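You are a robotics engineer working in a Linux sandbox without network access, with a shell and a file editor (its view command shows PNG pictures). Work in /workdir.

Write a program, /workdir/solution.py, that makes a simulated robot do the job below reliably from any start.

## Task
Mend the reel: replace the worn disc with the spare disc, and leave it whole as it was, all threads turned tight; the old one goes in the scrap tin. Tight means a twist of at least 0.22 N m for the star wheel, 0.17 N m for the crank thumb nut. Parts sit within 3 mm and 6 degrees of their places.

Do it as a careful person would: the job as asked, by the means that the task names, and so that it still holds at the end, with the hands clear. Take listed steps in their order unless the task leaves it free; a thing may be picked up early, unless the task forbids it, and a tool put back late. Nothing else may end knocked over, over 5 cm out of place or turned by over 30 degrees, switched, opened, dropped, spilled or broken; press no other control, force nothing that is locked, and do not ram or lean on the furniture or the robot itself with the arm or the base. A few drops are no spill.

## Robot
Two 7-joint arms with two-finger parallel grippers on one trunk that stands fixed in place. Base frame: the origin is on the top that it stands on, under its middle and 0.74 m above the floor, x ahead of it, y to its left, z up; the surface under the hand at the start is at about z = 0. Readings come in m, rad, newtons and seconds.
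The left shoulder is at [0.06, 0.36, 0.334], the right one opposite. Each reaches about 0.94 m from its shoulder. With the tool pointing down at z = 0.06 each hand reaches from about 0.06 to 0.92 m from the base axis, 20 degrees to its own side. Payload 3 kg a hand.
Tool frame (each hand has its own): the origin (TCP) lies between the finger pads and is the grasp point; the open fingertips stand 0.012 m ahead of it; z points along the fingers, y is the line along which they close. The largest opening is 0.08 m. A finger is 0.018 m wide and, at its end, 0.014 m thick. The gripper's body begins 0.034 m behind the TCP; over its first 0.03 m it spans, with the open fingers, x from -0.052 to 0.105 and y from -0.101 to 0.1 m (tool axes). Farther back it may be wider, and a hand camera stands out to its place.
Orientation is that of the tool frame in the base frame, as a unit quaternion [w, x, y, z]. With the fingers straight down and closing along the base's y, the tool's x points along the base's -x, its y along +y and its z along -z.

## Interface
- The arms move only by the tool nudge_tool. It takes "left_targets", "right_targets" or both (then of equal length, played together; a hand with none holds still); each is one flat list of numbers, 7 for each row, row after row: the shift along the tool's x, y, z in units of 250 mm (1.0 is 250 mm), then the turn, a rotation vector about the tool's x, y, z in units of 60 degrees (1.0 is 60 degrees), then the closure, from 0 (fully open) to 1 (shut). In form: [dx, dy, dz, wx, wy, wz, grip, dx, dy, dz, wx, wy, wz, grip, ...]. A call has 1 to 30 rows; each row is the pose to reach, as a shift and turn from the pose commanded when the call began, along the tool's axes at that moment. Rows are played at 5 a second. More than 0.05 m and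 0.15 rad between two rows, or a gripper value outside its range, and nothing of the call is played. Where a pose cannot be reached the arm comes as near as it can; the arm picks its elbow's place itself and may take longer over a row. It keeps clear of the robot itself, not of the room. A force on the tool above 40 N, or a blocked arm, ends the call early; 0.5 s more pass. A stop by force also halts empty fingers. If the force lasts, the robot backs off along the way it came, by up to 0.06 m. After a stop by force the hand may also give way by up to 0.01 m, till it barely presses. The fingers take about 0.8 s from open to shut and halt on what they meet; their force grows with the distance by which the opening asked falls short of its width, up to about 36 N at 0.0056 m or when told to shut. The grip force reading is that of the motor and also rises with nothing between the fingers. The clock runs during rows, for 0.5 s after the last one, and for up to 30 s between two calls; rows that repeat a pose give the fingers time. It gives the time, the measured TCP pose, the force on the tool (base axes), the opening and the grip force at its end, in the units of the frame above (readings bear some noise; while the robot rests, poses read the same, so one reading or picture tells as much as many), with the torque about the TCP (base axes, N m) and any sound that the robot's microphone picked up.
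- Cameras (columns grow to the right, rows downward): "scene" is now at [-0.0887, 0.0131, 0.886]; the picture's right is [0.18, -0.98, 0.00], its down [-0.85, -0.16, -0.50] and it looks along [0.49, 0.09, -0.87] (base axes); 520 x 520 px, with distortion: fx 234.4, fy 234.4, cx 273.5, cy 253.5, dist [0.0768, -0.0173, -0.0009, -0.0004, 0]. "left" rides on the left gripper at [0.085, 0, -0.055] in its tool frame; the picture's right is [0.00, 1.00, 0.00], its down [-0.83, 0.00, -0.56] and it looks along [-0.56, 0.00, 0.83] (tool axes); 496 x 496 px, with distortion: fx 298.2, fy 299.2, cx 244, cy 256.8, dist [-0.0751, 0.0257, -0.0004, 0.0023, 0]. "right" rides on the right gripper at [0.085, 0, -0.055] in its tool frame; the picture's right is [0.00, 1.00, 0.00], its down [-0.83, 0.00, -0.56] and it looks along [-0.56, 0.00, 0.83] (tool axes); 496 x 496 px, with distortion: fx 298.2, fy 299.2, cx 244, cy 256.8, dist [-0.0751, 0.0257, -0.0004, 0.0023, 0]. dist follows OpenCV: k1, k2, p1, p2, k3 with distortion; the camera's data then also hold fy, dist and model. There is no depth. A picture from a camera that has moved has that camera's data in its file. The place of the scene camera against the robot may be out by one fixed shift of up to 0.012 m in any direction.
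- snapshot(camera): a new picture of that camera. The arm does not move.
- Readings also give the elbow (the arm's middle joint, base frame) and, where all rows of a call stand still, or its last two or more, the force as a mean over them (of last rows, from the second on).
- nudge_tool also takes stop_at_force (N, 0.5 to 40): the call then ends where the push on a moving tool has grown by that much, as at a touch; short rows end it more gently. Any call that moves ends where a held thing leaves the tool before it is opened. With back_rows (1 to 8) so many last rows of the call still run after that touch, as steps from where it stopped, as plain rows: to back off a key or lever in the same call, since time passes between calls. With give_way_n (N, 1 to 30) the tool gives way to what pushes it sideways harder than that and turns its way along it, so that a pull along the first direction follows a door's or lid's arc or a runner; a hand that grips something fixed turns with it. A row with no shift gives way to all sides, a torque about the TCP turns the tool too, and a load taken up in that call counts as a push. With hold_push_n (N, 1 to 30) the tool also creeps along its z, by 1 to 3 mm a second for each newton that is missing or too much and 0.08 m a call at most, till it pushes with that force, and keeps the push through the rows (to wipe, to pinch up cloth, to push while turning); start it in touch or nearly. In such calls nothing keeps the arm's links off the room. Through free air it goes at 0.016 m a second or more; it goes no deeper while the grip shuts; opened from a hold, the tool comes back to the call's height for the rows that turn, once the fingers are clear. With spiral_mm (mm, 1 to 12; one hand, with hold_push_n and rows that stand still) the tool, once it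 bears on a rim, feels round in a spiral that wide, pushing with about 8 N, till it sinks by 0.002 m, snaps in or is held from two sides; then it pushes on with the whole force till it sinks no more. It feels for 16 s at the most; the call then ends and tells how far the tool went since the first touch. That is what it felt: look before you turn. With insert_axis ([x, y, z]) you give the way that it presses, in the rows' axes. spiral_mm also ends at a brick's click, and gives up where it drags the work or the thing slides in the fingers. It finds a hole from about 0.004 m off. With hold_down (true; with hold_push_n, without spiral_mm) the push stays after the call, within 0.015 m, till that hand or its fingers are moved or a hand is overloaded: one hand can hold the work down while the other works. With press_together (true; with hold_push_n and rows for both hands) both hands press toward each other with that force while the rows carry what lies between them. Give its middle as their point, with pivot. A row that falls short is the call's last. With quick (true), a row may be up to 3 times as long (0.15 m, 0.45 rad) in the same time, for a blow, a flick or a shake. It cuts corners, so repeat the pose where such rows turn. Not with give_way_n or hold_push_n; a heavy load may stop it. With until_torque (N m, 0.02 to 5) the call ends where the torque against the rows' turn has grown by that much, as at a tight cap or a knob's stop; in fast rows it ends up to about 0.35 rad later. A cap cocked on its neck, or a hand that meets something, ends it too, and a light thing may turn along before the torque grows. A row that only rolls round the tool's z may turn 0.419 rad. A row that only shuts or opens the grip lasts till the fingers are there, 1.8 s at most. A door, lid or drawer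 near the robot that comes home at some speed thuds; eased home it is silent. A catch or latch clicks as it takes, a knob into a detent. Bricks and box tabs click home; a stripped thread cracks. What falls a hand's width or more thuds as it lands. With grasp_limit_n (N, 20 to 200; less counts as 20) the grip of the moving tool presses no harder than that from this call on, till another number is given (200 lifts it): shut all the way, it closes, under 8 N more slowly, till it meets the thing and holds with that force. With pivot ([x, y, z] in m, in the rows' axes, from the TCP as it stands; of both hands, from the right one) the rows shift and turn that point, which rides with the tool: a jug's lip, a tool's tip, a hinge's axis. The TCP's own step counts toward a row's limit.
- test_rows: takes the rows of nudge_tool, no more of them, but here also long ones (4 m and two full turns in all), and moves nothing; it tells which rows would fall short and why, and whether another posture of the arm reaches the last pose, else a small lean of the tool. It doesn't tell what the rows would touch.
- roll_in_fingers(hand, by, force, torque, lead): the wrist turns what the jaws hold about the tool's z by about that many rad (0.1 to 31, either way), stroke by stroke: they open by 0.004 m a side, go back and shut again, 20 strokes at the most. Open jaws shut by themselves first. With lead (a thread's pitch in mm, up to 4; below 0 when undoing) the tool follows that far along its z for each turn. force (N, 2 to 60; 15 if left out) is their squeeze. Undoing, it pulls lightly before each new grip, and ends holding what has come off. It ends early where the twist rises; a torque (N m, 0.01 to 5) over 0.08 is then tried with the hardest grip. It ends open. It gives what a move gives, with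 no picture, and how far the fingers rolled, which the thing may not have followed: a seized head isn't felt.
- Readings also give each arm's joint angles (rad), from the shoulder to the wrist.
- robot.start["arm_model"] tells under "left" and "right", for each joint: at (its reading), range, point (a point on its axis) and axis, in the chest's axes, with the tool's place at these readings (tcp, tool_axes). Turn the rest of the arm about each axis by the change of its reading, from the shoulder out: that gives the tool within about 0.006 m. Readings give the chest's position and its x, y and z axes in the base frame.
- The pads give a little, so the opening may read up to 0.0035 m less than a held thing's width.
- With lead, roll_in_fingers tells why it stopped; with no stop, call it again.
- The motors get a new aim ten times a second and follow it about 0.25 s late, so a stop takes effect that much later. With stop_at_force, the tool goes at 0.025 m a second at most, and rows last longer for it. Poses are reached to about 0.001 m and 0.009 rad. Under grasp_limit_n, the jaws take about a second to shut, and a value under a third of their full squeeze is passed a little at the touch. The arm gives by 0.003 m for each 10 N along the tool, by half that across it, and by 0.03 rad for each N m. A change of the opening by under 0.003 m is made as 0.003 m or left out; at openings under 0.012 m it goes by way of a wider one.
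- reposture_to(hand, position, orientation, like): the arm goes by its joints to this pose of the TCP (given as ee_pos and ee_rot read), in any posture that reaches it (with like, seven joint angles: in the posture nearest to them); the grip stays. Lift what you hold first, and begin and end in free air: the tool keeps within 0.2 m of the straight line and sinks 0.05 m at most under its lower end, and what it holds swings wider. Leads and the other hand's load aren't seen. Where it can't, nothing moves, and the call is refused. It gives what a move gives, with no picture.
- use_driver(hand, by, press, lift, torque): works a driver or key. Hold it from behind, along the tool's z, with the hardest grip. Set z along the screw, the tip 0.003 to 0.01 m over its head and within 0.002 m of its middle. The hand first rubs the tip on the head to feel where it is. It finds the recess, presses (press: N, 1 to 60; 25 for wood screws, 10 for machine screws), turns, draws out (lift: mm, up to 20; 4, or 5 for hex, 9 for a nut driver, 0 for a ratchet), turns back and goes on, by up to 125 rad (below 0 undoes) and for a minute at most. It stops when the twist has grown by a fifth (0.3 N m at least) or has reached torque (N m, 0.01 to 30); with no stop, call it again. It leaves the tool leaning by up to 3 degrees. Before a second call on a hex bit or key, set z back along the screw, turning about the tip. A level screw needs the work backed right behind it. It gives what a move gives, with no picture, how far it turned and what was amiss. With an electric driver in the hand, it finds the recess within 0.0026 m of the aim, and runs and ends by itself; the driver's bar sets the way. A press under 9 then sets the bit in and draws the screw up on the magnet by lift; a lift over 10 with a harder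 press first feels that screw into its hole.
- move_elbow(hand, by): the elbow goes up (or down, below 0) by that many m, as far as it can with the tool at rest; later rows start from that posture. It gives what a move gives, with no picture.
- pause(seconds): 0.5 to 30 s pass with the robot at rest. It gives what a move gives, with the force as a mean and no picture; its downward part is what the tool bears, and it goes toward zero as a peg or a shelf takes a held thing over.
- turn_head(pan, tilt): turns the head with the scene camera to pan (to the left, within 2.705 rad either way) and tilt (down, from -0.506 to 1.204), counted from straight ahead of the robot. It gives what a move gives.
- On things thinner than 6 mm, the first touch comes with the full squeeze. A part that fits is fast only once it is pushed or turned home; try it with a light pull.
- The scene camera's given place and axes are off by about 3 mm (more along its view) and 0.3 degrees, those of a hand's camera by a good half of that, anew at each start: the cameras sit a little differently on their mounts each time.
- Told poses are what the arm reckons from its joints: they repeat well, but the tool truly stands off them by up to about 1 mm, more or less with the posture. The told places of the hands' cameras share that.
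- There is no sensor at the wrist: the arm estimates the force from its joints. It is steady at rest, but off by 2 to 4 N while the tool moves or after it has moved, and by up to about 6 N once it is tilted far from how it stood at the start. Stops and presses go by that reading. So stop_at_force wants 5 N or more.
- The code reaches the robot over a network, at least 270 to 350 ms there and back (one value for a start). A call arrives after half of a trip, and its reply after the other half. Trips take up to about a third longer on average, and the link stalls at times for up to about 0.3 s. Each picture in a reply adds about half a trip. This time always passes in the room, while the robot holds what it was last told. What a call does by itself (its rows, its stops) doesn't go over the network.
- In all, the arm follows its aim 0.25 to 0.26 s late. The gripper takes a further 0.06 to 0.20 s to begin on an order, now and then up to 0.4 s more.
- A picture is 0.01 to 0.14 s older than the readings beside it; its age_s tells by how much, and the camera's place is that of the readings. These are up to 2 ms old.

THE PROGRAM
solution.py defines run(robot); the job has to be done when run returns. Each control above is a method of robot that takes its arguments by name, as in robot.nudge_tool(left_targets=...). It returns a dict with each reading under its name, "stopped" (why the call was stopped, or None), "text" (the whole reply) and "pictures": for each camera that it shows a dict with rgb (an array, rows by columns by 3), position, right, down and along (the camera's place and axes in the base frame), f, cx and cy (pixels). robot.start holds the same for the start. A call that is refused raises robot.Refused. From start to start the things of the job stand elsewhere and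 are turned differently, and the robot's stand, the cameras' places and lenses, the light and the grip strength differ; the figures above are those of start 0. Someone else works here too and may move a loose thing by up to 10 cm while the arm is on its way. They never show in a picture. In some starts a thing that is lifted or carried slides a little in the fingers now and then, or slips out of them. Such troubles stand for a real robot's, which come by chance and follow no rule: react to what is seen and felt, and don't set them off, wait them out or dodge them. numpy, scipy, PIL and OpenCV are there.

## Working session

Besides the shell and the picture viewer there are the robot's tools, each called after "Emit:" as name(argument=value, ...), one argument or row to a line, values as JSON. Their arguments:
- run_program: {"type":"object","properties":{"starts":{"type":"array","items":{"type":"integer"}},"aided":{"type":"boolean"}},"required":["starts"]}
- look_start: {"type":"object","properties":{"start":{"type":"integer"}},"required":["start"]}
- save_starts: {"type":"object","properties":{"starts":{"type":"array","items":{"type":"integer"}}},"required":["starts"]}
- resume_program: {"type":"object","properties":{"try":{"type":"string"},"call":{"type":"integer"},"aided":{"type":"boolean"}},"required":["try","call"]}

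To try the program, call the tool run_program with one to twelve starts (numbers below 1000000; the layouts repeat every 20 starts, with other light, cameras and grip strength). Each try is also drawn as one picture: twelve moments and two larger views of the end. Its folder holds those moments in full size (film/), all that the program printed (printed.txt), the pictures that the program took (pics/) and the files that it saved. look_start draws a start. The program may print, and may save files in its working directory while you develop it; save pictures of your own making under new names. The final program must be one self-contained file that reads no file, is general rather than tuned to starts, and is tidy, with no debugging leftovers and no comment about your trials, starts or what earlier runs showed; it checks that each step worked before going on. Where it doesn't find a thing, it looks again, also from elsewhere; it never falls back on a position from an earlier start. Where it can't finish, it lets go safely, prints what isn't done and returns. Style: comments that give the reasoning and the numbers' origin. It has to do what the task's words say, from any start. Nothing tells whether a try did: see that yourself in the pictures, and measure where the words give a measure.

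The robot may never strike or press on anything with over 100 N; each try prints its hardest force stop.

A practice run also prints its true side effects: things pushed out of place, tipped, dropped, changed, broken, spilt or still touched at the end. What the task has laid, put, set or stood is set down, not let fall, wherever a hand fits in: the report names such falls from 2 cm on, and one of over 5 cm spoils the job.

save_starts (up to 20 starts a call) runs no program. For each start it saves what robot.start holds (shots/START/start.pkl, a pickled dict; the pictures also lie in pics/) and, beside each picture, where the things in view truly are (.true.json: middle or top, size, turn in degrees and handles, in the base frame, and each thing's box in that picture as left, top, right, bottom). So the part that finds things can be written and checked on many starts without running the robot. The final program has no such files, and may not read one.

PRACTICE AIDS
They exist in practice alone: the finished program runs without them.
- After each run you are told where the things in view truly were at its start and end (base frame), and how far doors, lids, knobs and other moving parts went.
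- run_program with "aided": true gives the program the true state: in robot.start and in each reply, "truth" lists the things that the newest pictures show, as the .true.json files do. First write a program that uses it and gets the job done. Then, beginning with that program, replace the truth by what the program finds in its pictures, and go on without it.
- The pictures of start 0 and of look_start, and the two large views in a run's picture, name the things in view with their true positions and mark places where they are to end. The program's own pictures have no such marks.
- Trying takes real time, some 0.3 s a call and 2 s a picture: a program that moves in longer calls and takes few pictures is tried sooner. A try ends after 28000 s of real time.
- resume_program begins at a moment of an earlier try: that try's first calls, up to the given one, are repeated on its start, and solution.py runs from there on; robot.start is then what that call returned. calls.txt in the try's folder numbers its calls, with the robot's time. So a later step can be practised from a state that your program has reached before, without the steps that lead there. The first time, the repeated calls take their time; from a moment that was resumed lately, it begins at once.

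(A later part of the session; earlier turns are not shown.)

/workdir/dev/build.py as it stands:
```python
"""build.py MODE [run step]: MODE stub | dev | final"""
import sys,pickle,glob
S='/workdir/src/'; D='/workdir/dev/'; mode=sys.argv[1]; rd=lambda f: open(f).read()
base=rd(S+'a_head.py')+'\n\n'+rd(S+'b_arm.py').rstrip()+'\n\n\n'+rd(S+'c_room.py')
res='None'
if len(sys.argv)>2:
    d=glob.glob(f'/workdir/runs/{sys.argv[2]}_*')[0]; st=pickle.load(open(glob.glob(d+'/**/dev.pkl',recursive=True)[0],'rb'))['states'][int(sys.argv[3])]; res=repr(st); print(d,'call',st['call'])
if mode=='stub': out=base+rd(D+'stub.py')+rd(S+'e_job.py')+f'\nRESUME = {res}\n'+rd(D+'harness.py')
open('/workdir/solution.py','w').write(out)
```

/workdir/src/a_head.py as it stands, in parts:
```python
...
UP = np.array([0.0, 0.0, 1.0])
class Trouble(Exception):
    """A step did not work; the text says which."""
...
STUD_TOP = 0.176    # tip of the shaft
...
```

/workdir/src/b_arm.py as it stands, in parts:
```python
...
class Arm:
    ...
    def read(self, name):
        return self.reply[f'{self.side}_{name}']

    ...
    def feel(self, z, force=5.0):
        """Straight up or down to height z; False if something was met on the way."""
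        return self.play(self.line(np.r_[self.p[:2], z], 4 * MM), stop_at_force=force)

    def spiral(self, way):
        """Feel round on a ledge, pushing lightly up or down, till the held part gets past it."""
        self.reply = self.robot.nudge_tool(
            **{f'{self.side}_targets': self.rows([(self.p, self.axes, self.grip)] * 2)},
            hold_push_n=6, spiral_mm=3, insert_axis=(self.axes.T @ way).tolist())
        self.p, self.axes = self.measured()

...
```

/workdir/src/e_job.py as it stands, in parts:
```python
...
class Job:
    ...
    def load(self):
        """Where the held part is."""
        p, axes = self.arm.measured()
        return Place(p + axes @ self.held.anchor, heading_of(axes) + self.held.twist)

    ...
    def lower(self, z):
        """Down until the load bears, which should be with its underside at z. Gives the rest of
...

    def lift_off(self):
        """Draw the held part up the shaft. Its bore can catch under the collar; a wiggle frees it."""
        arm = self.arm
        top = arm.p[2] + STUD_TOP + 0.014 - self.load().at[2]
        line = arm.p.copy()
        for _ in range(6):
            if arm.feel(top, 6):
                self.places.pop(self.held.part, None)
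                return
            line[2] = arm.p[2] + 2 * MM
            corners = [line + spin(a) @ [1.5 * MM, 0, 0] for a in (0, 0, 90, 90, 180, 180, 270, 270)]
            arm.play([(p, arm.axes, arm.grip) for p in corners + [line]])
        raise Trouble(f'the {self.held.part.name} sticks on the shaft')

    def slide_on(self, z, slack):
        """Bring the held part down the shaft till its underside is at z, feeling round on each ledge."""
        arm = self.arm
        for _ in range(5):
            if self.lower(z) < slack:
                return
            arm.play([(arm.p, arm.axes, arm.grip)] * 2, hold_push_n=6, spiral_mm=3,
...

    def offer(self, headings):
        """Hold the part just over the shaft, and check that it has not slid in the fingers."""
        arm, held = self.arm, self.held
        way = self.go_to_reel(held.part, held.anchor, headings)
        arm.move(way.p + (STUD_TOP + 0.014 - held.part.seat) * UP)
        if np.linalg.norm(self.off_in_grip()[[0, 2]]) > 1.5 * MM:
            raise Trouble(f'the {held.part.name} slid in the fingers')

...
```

```bash
cd /workdir; cut -c1-150 runs/025_start0/printed.txt | head -62
```

```text
start t616.0 p 350.4 102.6 158.9 cmd 350.4 102.6 158.9 F 0.7 2.3 -0.4 Tz -0.25 w 41.4 stopped in row 12 (right hand): the force on the tool changed by
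== s None
 spiral t626.3 p 349.9 103.0 231.1 cmd 349.9 103.0 231.1 F 0.3 1.1 -1.1 Tz -0.13 w 41.4 
== s (0, -1.5)
 down t631.6 p 349.8 103.0 177.2 cmd 350.4 102.6 177.2 F -2.1 1.5 0.5 Tz 0.08 w 41.4 stopped in row 16 (right hand): the force on the tool changed by 
 sp t639.6 p 350.4 103.2 120.8 cmd 350.4 103.2 120.8 F 0.1 0.7 2.0 Tz 0.0 w 41.4 stopped in row 2 (right hand): it sank and bears again, or is held fr
 side t640.9 p 350.3 102.7 120.9 cmd 350.4 101.1 120.8 F 1.1 5.4 0.7 Tz -0.03 w 41.4 
 up t642.5 p 350.5 102.7 126.1 cmd 350.4 101.1 126.1 F 0.0 4.7 -0.4 Tz 0.03 w 41.4 stopped in row 3 (right hand): the force on the tool changed by as 
 spiral t661.8 p 349.4 103.6 205.3 cmd 349.4 103.6 205.3 F 0.2 1.6 -1.6 Tz -0.2 w 41.4 
== s (1.5, 0.5)
 down t665.9 p 351.0 103.1 177.0 cmd 350.4 102.6 177.0 F 0.1 1.7 0.4 Tz -0.21 w 41.4 stopped in row 10 (right hand): the force on the tool changed by 
 sp t676.8 p 349.9 104.0 120.8 cmd 349.9 104.0 120.8 F -0.7 0.5 0.3 Tz -0.05 w 41.4 stopped in row 2 (right hand): it sank and bears again, or is held
 side t678.0 p 351.7 103.3 120.9 cmd 351.9 103.1 120.8 F -2.7 0.6 -0.6 Tz 0.01 w 41.4 
 up t681.3 p 351.5 103.0 158.9 cmd 351.9 103.1 158.9 F 0.0 0.9 0.2 Tz -0.24 w 41.4 stopped in row 12 (right hand): the force on the tool changed by as
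 spiral t692.8 p 349.9 103.5 235.9 cmd 349.9 103.5 235.9 F 1.0 1.0 -0.7 Tz -0.25 w 41.4 
== w (0, -1.5)
 side t701.0 p 350.5 102.5 140.0 cmd 350.4 101.1 140.0 F 0.2 1.4 -0.4 Tz 0.0 w 41.4 
 up t703.2 p 350.5 102.5 158.9 cmd 350.4 101.1 158.9 F 0.1 1.7 -1.8 Tz -0.17 w 41.4 stopped in row 7 (right hand): the force on the tool changed by as
 wig t706.3 p 350.6 102.7 159.0 cmd 350.4 101.1 159.9 F 3.5 6.4 -5.8 Tz -0.17 w 41.4 
 up t707.7 p 350.5 102.5 159.0 cmd 350.4 101.1 159.0 F -0.1 3.6 -2.6 Tz -0.08 w 41.4 stopped in row 3 (right hand): the force on the tool changed by a
 wig t710.9 p 350.5 102.7 159.0 cmd 350.4 101.1 160.0 F 0.2 4.6 -5.2 Tz -0.02 w 41.4 
 up t712.2 p 350.7 102.5 159.8 cmd 350.4 101.1 159.8 F -0.1 0.9 -0.4 Tz -0.04 w 41.4 stopped in row 2 (right hand): the force on the tool changed by a
 wig t715.3 p 350.4 102.5 160.2 cmd 350.4 101.1 160.8 F 0.1 3.9 -0.7 Tz -0.02 w 41.4 
 up t716.9 p 350.3 102.7 170.6 cmd 350.4 101.1 172.0 F 0.7 2.0 -1.6 Tz -0.11 w 41.4 
== w (1.5, 0.5)
 side t722.1 p 351.5 103.3 139.4 cmd 351.9 103.1 140.0 F -1.6 1.2 -0.3 Tz 0.03 w 41.4 
 up t724.5 p 351.2 103.2 158.9 cmd 351.9 103.1 158.9 F -0.4 0.7 0.3 Tz 0.14 w 41.4 stopped in row 7 (right hand): the force on the tool changed by as 
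 wig t727.5 p 351.1 103.5 159.7 cmd 351.9 103.1 159.9 F 1.4 0.0 -0.7 Tz -0.1 w 41.4 
 up t729.2 p 351.3 103.4 171.8 cmd 351.9 103.1 172.0 F -1.4 0.4 -2.0 Tz -0.29 w 41.4 
== w (-1.5, 1.5)
 side t734.2 p 349.9 103.7 140.1 cmd 348.9 104.1 140.0 F 2.3 -2.6 1.9 Tz 0.07 w 41.4 
 up t736.5 p 349.6 103.7 159.0 cmd 348.9 104.1 159.0 F 1.9 0.2 -1.6 Tz -0.12 w 41.4 stopped in row 7 (right hand): the force on the tool changed by as
 wig t739.6 p 350.0 103.8 160.2 cmd 348.9 104.1 160.0 F 2.9 -1.3 -1.3 Tz -0.14 w 41.4 
 up t741.2 p 349.9 103.6 171.8 cmd 348.9 104.1 172.0 F 4.3 -1.6 -1.3 Tz -0.2 w 41.4 
== s (-1.5, 1.5)
 side t746.4 p 349.7 103.8 140.2 cmd 348.9 104.1 140.0 F 1.7 -0.7 1.1 Tz -0.01 w 41.4 
 up t748.7 p 349.6 103.9 158.9 cmd 348.9 104.1 158.9 F 2.6 -1.6 -1.7 Tz -0.22 w 41.4 stopped in row 7 (right hand): the force on the tool changed by a
 spiral t759.0 p 350.3 103.3 236.7 cmd 350.3 103.3 236.7 F 0.3 0.1 0.5 Tz -0.07 w 41.4 
== s (-2, -1)
 down t764.8 p 350.3 102.4 177.3 cmd 350.4 102.6 177.3 F 0.4 1.1 0.2 Tz -0.09 w 41.4 stopped in row 17 (right hand): the force on the tool changed by 
 sp t772.7 p 350.2 103.8 120.9 cmd 350.2 103.8 120.9 F -0.3 0.1 2.9 Tz 0.02 w 41.4 stopped in row 2 (right hand): it sank and bears again, or is held 
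 side t773.9 p 349.8 102.9 121.4 cmd 348.4 101.6 120.9 F 5.8 6.4 0.0 Tz 0.04 w 41.4 
 up t776.1 p 350.2 102.4 136.8 cmd 348.4 101.6 136.8 F 2.2 3.2 -1.2 Tz 0.07 w 41.4 stopped in row 6 (right hand): the force on the tool changed by as 
 spiral t788.4 p 351.2 103.3 217.0 cmd 351.2 103.3 217.0 F 1.4 0.5 -1.9 Tz -0.26 w 41.4 
== w (-2, -1)
 down t793.0 p 350.2 103.2 176.8 cmd 350.4 102.6 176.8 F -1.0 -0.8 0.7 Tz 0.04 w 41.4 stopped in row 12 (right hand): the force on the tool changed by
 sp t803.3 p 350.8 104.4 121.1 cmd 350.8 104.4 121.1 F 1.7 -0.4 2.1 Tz -0.24 w 41.4 stopped in row 2 (right hand): it sank and bears again, or is held
 side t804.6 p 349.9 102.9 121.2 cmd 348.4 101.6 121.1 F 7.1 5.2 -1.2 Tz -0.13 w 41.4 
 up t806.2 p 350.3 102.4 129.0 cmd 348.4 101.6 129.0 F 2.7 2.9 1.0 Tz -0.02 w 41.4 stopped in row 4 (right hand): the force on the tool changed by as 
 wig t809.4 p 350.2 102.4 130.6 cmd 348.4 101.6 130.0 F 6.1 6.2 -1.5 Tz 0.04 w 41.4 
 up t811.1 p 350.1 102.5 138.7 cmd 348.4 101.6 138.7 F 3.1 3.5 1.6 Tz 0.07 w 41.4 stopped in row 4 (right hand): the force on the tool changed by as m
 wig t814.2 p 350.2 102.2 140.4 cmd 348.4 101.6 139.7 F 6.2 5.7 0.9 Tz 0.03 w 41.4 
 up t815.9 p 350.2 102.5 145.2 cmd 348.4 101.6 145.2 F 4.1 4.1 -0.6 Tz -0.14 w 41.4 stopped in row 4 (right hand): the force on the tool changed by as
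 wig t819.0 p 350.0 103.0 146.9 cmd 348.4 101.6 146.2 F 8.3 6.8 -0.8 Tz -0.13 w 41.4 
 up t820.9 p 350.2 102.3 155.2 cmd 348.4 101.6 155.2 F 3.3 3.6 -1.2 Tz 0.06 w 41.4 stopped in row 4 (right hand): the force on the tool changed by as 
 wig t824.0 p 350.2 102.5 156.9 cmd 348.4 101.6 156.2 F 7.2 7.6 -2.1 Tz -0.01 w 41.4 
 up t825.4 p 350.4 102.4 159.3 cmd 348.4 101.6 159.3 F 4.3 2.1 -0.8 Tz -0.02 w 41.4 stopped in row 3 (right hand): the force on the tool changed by as
    pressure plate [0.352, 0.099, 0.151] -82.0 0
```

```bash
cd /workdir; python3 - <<'E'
s=open('src/e_job.py').read()
a=s.index("    def lift_off(self):"); b=s.index("    def offer(self")
s=s[:a]+'''    def lift_off(self):
        """Draw the held part up the shaft, feeling round wherever its bore catches on a ledge."""
        arm = self.arm
        top = arm.p[2] + STUD_TOP + 0.014 - self.load().at[2]
        for _ in range(5):
            if arm.p[2] > top or arm.feel(top, 6):
                self.places.pop(self.held.part, None)
                return
            arm.spiral(UP)
        raise Trouble(f'the {self.held.part.name} sticks on the shaft')

    def slide_on(self, z, slack):
        """Bring the held part down the shaft till its underside is at z, feeling round on each ledge."""
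        for _ in range(5):
            if self.lower(z) < slack:
                return
            self.arm.spiral(-UP)
        raise Trouble(f'the {self.held.part.name} does not go down the shaft')

'''+s[b:]
open('src/e_job.py','w').write(s)
E
python3 dev/build.py stub 021 5
```

```text
/workdir/runs/021_start0 call 270
```

Emit:
resume_program(
  try="021_start0",
  call=270,
  aided=true,
)

```text
start 0: the program ran to its end; ended at 808 s after 99 calls; force stops 0; side effects: none; picture: runs/026_start0/film.png
truly, at the start (base frame, m): spare disc middle [0.291, -0.066, 0.005], turned 71.0 degrees; drag cover middle [0.352, 0.1, 0.115], turned -90.0 degrees; reel crank middle [0.352, 0.087, 0.18], turned -90.0 degrees; star wheel middle [0.352, 0.098, 0.154], turned -90.0 degrees; crank thumb nut middle [0.352, 0.1, 0.177], turned -90.0 degrees; troll scrap top [0.417, -0.176, 0.004], turned -106.0 degrees; leaflet middle [0.576, 0.19, 0.133], turned -92.0 degrees; scrap tin middle [0.417, -0.176, 0.014], turned -106.0 degrees
truly, at the end (base frame, m): pressure plate middle [0.352, 0.1, 0.113], turned -82.0 degrees; drag cover middle [0.315, -0.229, 0.018], turned 110.0 degrees; reel crank middle [0.21, 0.088, 0.019], turned 40.0 degrees; star wheel middle [0.5, -0.282, 0.006], turned -117.0 degrees; crank thumb nut middle [0.52, -0.18, 0.008], turned -177.0 degrees; worn disc middle [0.415, -0.176, 0.009], turned 140.0 degrees; troll scrap top [0.417, -0.176, 0.004], turned -106.0 degrees; scrap tin middle [0.417, -0.176, 0.014], turned -106.0 degrees
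step 5 remove pressure plate call 0 t 0 shaft [351.9  100.45]
step 6 remove worn disc call 19 t 647 shaft [351.9  100.45]
step 7 fit spare disc call 43 t 701 shaft [351.9  100.45]
step 8 fit pressure plate call 68 t 752 shaft [351.9  100.45]
step 9 fit cover call 91 t 796 shaft [351.9  100.45]
  FIND fails cover Place(at=array([ 0.315, -0.229,  0.   ]), yaw=110.0) Place(at=array([ 0.379, -0.3  , -0.   ]), yaw=140.10833784000837)
Traceback (most recent call last):
  File "solution.py", line 1001, in run
    step(part)
    ~~~~^^^^^^
  File "solution.py", line 942, in fit
    self.get(part)
    ~~~~~~~~^^^^^^
  File "solution.py", line 756, in get
    self.pick_up(part, (part.tilt, 0, 30, 15, -12) if part.tilt else (0,))
    ~~~~~~~~~~~~^^^^^^^^^^^^^^^^^^^^^^^^^^^^^^^^^^^^^^^^^^^^^^^^^^^^^^^^^^
  File "solution.py", line 740, in pick_up
    p, axes = aim(0.008)
              ~~~^^^^^^^
  File "solution.py", line 733, in aim
    place = self.sight(part, reach)
  File "solution.py", line 617, in sight
    raise Trouble(f'the {thing.name} is not where it was')
<run_path>.Trouble: the cover is not where it was

{'spare disc': ([0.352, 0.1, 0.101], -174.0, 0), 'pressure plate': ([0.352, 0.1, 0.113], -82.0, 0), 'drag cover': ([0.315, -0.229, 0.018], 110.0, 0), 'reel crank': ([0.21, 0.088, 0.019], 40.0, 0), 'star wheel': ([0.5, -0.282, 0.006], -117.0, 0), 'crank thumb nut': ([0.52, -0.18, 0.008], -177.0, 0), 'worn disc': ([0.415, -0.176, 0.009], 140.0, 0), 'troll scrap': (None, -106.0, None), 'scrap tin': ([0.417, -0.176, 0.014], -106.0, 0)}
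```

```bash
cd /workdir; cut -c1-190 runs/026_start0/trace.txt | sed 's/l changed by as much as was asked.*/STOP/'
```

```text
1 t598 go_to_reel/go_over/rise/move p 381.4 -301.9 340.2 h 140.2 F -1.0 0.3 -0.7 Tz -0.12 w 69.9 ff 0.1 q -0.08 -0.28 -0.01 2.37 0.41 1.72 0.52  
2 t601 reach_seat/go_to_reel/go_over/swing/swing p 350.9 102.7 340.1 h -60.0 F 0.3 0.2 0.6 Tz -0.12 w 69.9 ff 0.1 q 1.20 0.29 0.02 1.71 -0.58 1.70 -0.78  
3 take_off/reach_seat/go_to_reel/go_over/can_reach test_rows every row is in reach
4 t603 remove/take_off/reach_seat/jaws p 351.0 102.7 340.0 h -60.2 F -0.2 0.3 1.2 Tz -0.1 w 59.9 ff 0.1  
5 t604 remove/take_off/reach_seat/move p 350.5 102.7 219.9 h -60.2 F 0.3 1.2 0.3 Tz -0.01 w 59.9 ff 0.0  
6 remove/take_off/reach_seat/look snapshot 1
7 t611 remove/take_off/reach_seat/feel p 350.8 102.4 120.7 h -60.2 F 0.0 -0.5 0.8 Tz -0.03 w 59.9 ff 0.1  
8 t613 remove/take_off/close_on/jaws p 350.4 102.8 121.0 h -60.0 F 1.1 2.0 1.1 Tz -0.09 w 41.4 ff 35.8  
9 t615 remove/take_off/lift_off/feel p 350.2 102.8 136.4 h -60.2 F 0.1 2.5 0.2 Tz -0.14 w 41.4 ff 35.9 STOP
10 t630 remove/take_off/lift_off/spiral p 350.5 104.0 216.5 h -60.2 F -0.5 0.0 -1.8 Tz -0.24 w 41.4 ff 35.5  
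11 remove/take_off/off_in_grip/look snapshot 2
12 t633 set_down/go_over/rise/move p 349.9 104.0 340.7 h -60.1 F 0.2 1.5 1.2 Tz -0.19 w 41.4 ff 35.8 q 1.15 0.29 0.09 1.70 -0.59 1.71 -0.76  
13 t638 remove/set_down/go_over/swing/swing p 600.7 -182.3 340.0 h 100.2 F -1.8 -0.1 -1.1 Tz -0.22 w 41.4 ff 36.2 q 0.13 0.10 -0.04 2.00 0.84 1.26 1.12  
14 remove/set_down/go_over/can_reach test_rows every row is in reach
15 t640 remove/set_down/move p 599.9 -181.9 60.8 h 99.8 F -0.7 0.2 0.6 Tz -0.04 w 41.4 ff 36.0  
16 t644 remove/set_down/lower/feel p 600.9 -181.7 15.8 h 99.8 F 0.1 0.5 1.4 Tz 0.01 w 41.4 ff 36.1 STOP
17 t645 remove/set_down/let_go/jaws p 600.9 -181.7 15.7 h 99.8 F 0.1 0.2 0.9 Tz 0.01 w 59.6 ff 0.1  
18 t647 remove/set_down/move p 600.0 -182.5 66.0 h 100.1 F -0.7 0.1 -0.6 Tz -0.19 w 59.6 ff 0.0  
19 remove/set_down/sight/look snapshot 3
20 t650 go_to_reel/go_over/rise/move p 600.3 -182.2 340.3 h 100.1 F -1.0 1.3 -0.3 Tz -0.15 w 59.6 ff 0.3 q 0.10 0.10 -0.01 2.01 0.84 1.25 1.12  
21 t654 reach_seat/go_to_reel/go_over/swing/swing p 350.5 102.3 339.8 h -59.9 F 0.5 0.3 0.6 Tz -0.15 w 59.6 ff 0.1 q 1.16 0.29 0.08 1.71 -0.59 1.71 -0.76  
22 take_off/reach_seat/go_to_reel/go_over/can_reach test_rows every row is in reach
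23 t656 remove/take_off/reach_seat/jaws p 350.6 102.1 339.7 h -60.2 F 0.4 0.4 0.7 Tz -0.14 w 59.6 ff 0.1  
24 t657 remove/take_off/reach_seat/move p 350.9 102.6 220.0 h -60.0 F -1.0 0.7 0.0 Tz -0.02 w 59.6 ff 0.0  
25 remove/take_off/reach_seat/look snapshot 4
26 t664 remove/take_off/reach_seat/feel p 350.9 102.3 111.6 h -60.2 F 0.8 0.5 1.3 Tz 0.03 w 59.6 ff 0.1  
27 t667 remove/take_off/close_on/jaws p 350.8 102.5 111.7 h -60.0 F 0.8 0.1 1.3 Tz 0.03 w 41.8 ff 36.1  
28 t671 remove/take_off/lift_off/feel p 350.4 102.8 166.1 h -60.0 F 0.4 1.9 -1.0 Tz -0.19 w 41.8 ff 35.4 STOP
29 t681 remove/take_off/lift_off/spiral p 351.1 103.6 246.1 h -60.0 F 2.0 1.2 0.0 Tz -0.33 w 41.8 ff 35.4  
30 remove/take_off/off_in_grip/look snapshot 5
31 t684 scrap/go_over/rise/move p 350.9 103.3 340.1 h -60.0 F -0.6 0.3 -0.1 Tz -0.06 w 41.8 ff 35.8 q 1.16 0.29 0.08 1.70 -0.59 1.71 -0.76  
32 t686 remove/scrap/go_over/swing/swing p 419.0 -177.0 339.8 h 163.9 F -1.3 1.3 0.4 Tz -0.12 w 41.8 ff 35.3 q 0.35 -0.03 -0.09 2.09 0.38 1.76 0.49  
33 remove/scrap/go_over/can_reach test_rows every row is in reach
34 remove/scrap/sight/look snapshot 6
35 t690 remove/scrap/move p 418.9 -176.8 117.3 h 164.1 F -2.4 0.7 -0.4 Tz 0.04 w 41.8 ff 35.8  
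36 remove/scrap/sight/look snapshot 7
37 t692 remove/scrap/move p 419.3 -177.0 77.8 h 164.1 F -1.9 -0.1 0.8 Tz 0.05 w 41.8 ff 36.1  
38 remove/scrap/sight/look snapshot 8
39 t696 remove/scrap/feel p 418.9 -176.8 26.2 h 164.1 F -0.3 -0.1 0.5 Tz -0.06 w 41.8 ff 36.2  
40 t697 remove/scrap/let_go/jaws p 418.8 -176.8 26.0 h 164.1 F -0.3 0.2 0.8 Tz -0.04 w 53.6 ff 0.1  
41 t701 remove/scrap/feel p 419.2 -176.5 76.9 h 164.0 F -0.5 -0.4 -1.1 Tz -0.22 w 53.6 ff 0.0  
42 remove/scrap/sight/look snapshot 9
43 remove/scrap/sight/look snapshot 10
44 t704 pick_up/go_over/rise/move p 418.8 -177.3 340.5 h 164.0 F -2.0 0.1 -1.8 Tz -0.05 w 53.6 ff 0.1 q 0.24 -0.03 0.03 2.09 0.38 1.77 0.48  
45 t707 get/pick_up/go_over/swing/swing p 293.0 -65.7 340.2 h 181.1 F -0.4 -0.1 0.3 Tz -0.03 w 53.6 ff 0.1 q 0.63 -0.14 0.02 2.23 0.44 1.72 0.54  
46 fit/get/pick_up/go_over/can_reach test_rows every row is in reach
47 t708 fit/get/pick_up/jaws p 293.4 -65.9 340.1 h 180.9 F -0.5 -0.1 0.5 Tz -0.03 w 59.6 ff 0.0  
48 get/pick_up/aim/sight/look snapshot 11
49 t712 fit/get/pick_up/move p 293.0 -65.9 66.1 h 180.9 F -1.1 1.4 0.3 Tz 0.09 w 59.6 ff 0.1  
50 get/pick_up/aim/sight/look snapshot 12
51 t713 fit/get/pick_up/steer p 293.4 -65.6 51.2 h 180.9 F -1.0 1.3 0.8 Tz 0.21 w 59.6 ff 0.1  
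52 t716 fit/get/pick_up/feel p 293.4 -65.8 15.9 h 180.9 F -2.0 0.8 1.2 Tz 0.19 w 59.6 ff 0.0  
53 fit/get/pick_up/sight/look snapshot 13
54 t719 get/pick_up/close_on/jaws p 293.3 -65.7 15.8 h 180.9 F -1.8 0.8 1.3 Tz 0.18 w 41.8 ff 35.6  
55 fit/get/pick_up/off_in_grip/look snapshot 14
56 t721 fit/get/pick_up/move p 293.2 -65.8 56.3 h 180.9 F 0.2 0.1 -1.6 Tz -0.18 w 41.8 ff 36.2  
57 t724 go_to_reel/go_over/rise/move p 292.8 -66.0 340.6 h 181.1 F -1.8 0.2 -0.6 Tz 0.02 w 41.8 ff 35.7 q 0.60 -0.14 0.05 2.23 0.44 1.72 0.54  
58 t726 offer/go_to_reel/go_over/swing/swing p 349.7 104.2 339.5 h -60.1 F 0.1 0.0 -0.4 Tz -0.03 w 41.8 ff 36.0 q 1.20 0.29 0.03 1.70 -0.58 1.71 -0.77  
59 fit/offer/go_to_reel/go_over/can_reach test_rows every row is in reach
60 t729 fit/offer/move p 349.1 104.1 205.6 h -60.1 F 0.7 0.9 1.7 Tz -0.03 w 41.8 ff 36.3  
61 fit/offer/off_in_grip/look snapshot 15
62 t732 fit/slide_on/lower/feel p 350.2 104.2 183.9 h -60.1 F -0.3 -0.6 -0.3 Tz 0.04 w 41.8 ff 36.1 STOP
63 t733 fit/slide_on/lower/feel p 350.0 103.7 176.9 h -60.1 F -0.2 0.2 1.0 Tz 0.09 w 41.8 ff 35.6 STOP
64 t743 <module>/fit/slide_on/spiral p 350.3 102.4 112.1 h -60.0 F 0.5 1.2 3.0 Tz 0.01 w 41.8 ff 35.7 2 (right hand): it sank and bears again, or is held from two sides; the commanded pose i
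65 t745 fit/slide_on/lower/feel p 350.3 102.4 112.0 h -60.1 F 0.2 1.2 1.9 Tz -0.01 w 41.8 ff 36.0 STOP
66 t746 fit/let_go/jaws p 350.3 102.4 112.0 h -60.1 F 0.2 1.0 1.2 Tz 0.0 w 59.6 ff 0.0  
67 t752 <module>/fit/feel p 350.0 101.6 219.9 h -60.1 F -0.2 0.9 -1.0 Tz -0.2 w 59.6 ff 0.0  
68 <module>/fit/sight/look snapshot 16
69 t755 pick_up/go_over/rise/move p 350.7 102.1 340.0 h -60.0 F -0.7 0.2 -1.3 Tz -0.07 w 59.6 ff 0.0 q 1.14 0.28 0.10 1.71 -0.59 1.70 -0.76  
70 t759 get/pick_up/go_over/swing/swing p 600.0 -180.5 340.2 h 109.7 F -1.0 -0.3 -0.1 Tz -0.06 w 59.6 ff 0.1 q 0.14 0.17 -0.06 1.91 0.78 1.39 1.03  
71 fit/get/pick_up/go_over/can_reach test_rows every row is in reach
72 t760 fit/get/pick_up/jaws p 599.7 -180.0 340.1 h 109.8 F -1.0 0.1 0.3 Tz -0.05 w 59.6 ff 0.1  
73 get/pick_up/aim/sight/look snapshot 17
74 t763 fit/get/pick_up/move p 599.8 -180.1 65.8 h 109.8 F 0.4 -0.8 0.9 Tz -0.05 w 59.6 ff 0.0  
75 get/pick_up/aim/sight/look snapshot 18
76 t765 fit/get/pick_up/steer p 600.0 -179.7 51.0 h 109.8 F -1.3 -0.8 0.3 Tz 0.05 w 59.6 ff 0.0  
77 t768 fit/get/pick_up/feel p 599.6 -179.8 15.7 h 110.0 F -1.7 0.2 1.4 Tz 0.01 w 59.6 ff 0.0  
78 fit/get/pick_up/sight/look snapshot 19
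79 t770 get/pick_up/close_on/jaws p 599.7 -179.7 15.9 h 110.0 F -1.7 0.1 1.3 Tz 0.01 w 43.7 ff 35.6  
80 fit/get/pick_up/off_in_grip/look snapshot 20
81 t772 fit/get/pick_up/move p 599.9 -180.0 56.2 h 109.8 F -0.6 1.6 0.0 Tz 0.07 w 43.7 ff 35.9  
82 t775 go_to_reel/go_over/rise/move p 599.6 -180.2 340.0 h 110.0 F 0.4 -0.6 -0.7 Tz -0.03 w 43.7 ff 35.7 q 0.07 0.17 0.03 1.91 0.77 1.38 1.04  
83 t779 offer/go_to_reel/go_over/swing/swing p 351.0 102.2 340.2 h -60.1 F -0.3 -0.1 -0.1 Tz -0.13 w 43.7 ff 36.3 q 1.19 0.29 0.04 1.71 -0.58 1.70 -0.77  
84 fit/offer/go_to_reel/go_over/can_reach test_rows every row is in reach
85 t781 fit/offer/move p 351.2 101.8 205.7 h -60.1 F 1.6 1.2 -0.3 Tz -0.18 w 43.7 ff 36.0  
86 fit/offer/off_in_grip/look snapshot 21
87 t784 fit/slide_on/lower/feel p 351.0 102.6 176.6 h -60.1 F -0.6 -0.6 -0.2 Tz 0.03 w 41.4 ff 35.4 STOP
88 t789 fit/slide_on/lower/feel p 351.2 102.7 120.8 h -60.3 F -0.9 1.0 1.4 Tz -0.01 w 41.4 ff 35.5 STOP
89 t790 fit/let_go/jaws p 351.2 102.7 120.8 h -60.1 F -0.8 0.9 1.2 Tz -0.02 w 59.6 ff 0.0  
90 t796 <module>/fit/feel p 350.5 102.2 220.4 h -60.1 F 0.1 -0.2 -0.3 Tz -0.1 w 59.6 ff 0.1  
91 <module>/fit/sight/look snapshot 22
92 t798 pick_up/go_over/rise/move p 350.4 102.4 341.0 h -60.1 F -0.7 1.5 0.4 Tz -0.21 w 59.6 ff 0.0 q 1.14 0.29 0.10 1.71 -0.59 1.71 -0.76  
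93 t802 get/pick_up/go_over/swing/swing p 380.1 -302.1 339.7 h 140.0 F -1.6 -0.2 0.2 Tz -0.1 w 59.6 ff 0.0 q -0.08 -0.28 -0.02 2.38 0.42 1.72 0.52  
94 fit/get/pick_up/go_over/can_reach test_rows every row is in reach
95 t803 fit/get/pick_up/jaws p 380.4 -301.4 340.2 h 140.2 F -1.0 0.3 0.0 Tz -0.1 w 69.6 ff 0.0  
96 get/pick_up/aim/sight/look snapshot 23
97 t806 fit/get/pick_up/move p 380.5 -301.4 66.8 h 140.2 F -0.6 -0.5 -0.1 Tz -0.05 w 69.6 ff 0.0  
98 get/pick_up/aim/sight/look snapshot 24
99 _run_module_as_main/_run_code/<module>/look snapshot 25
```

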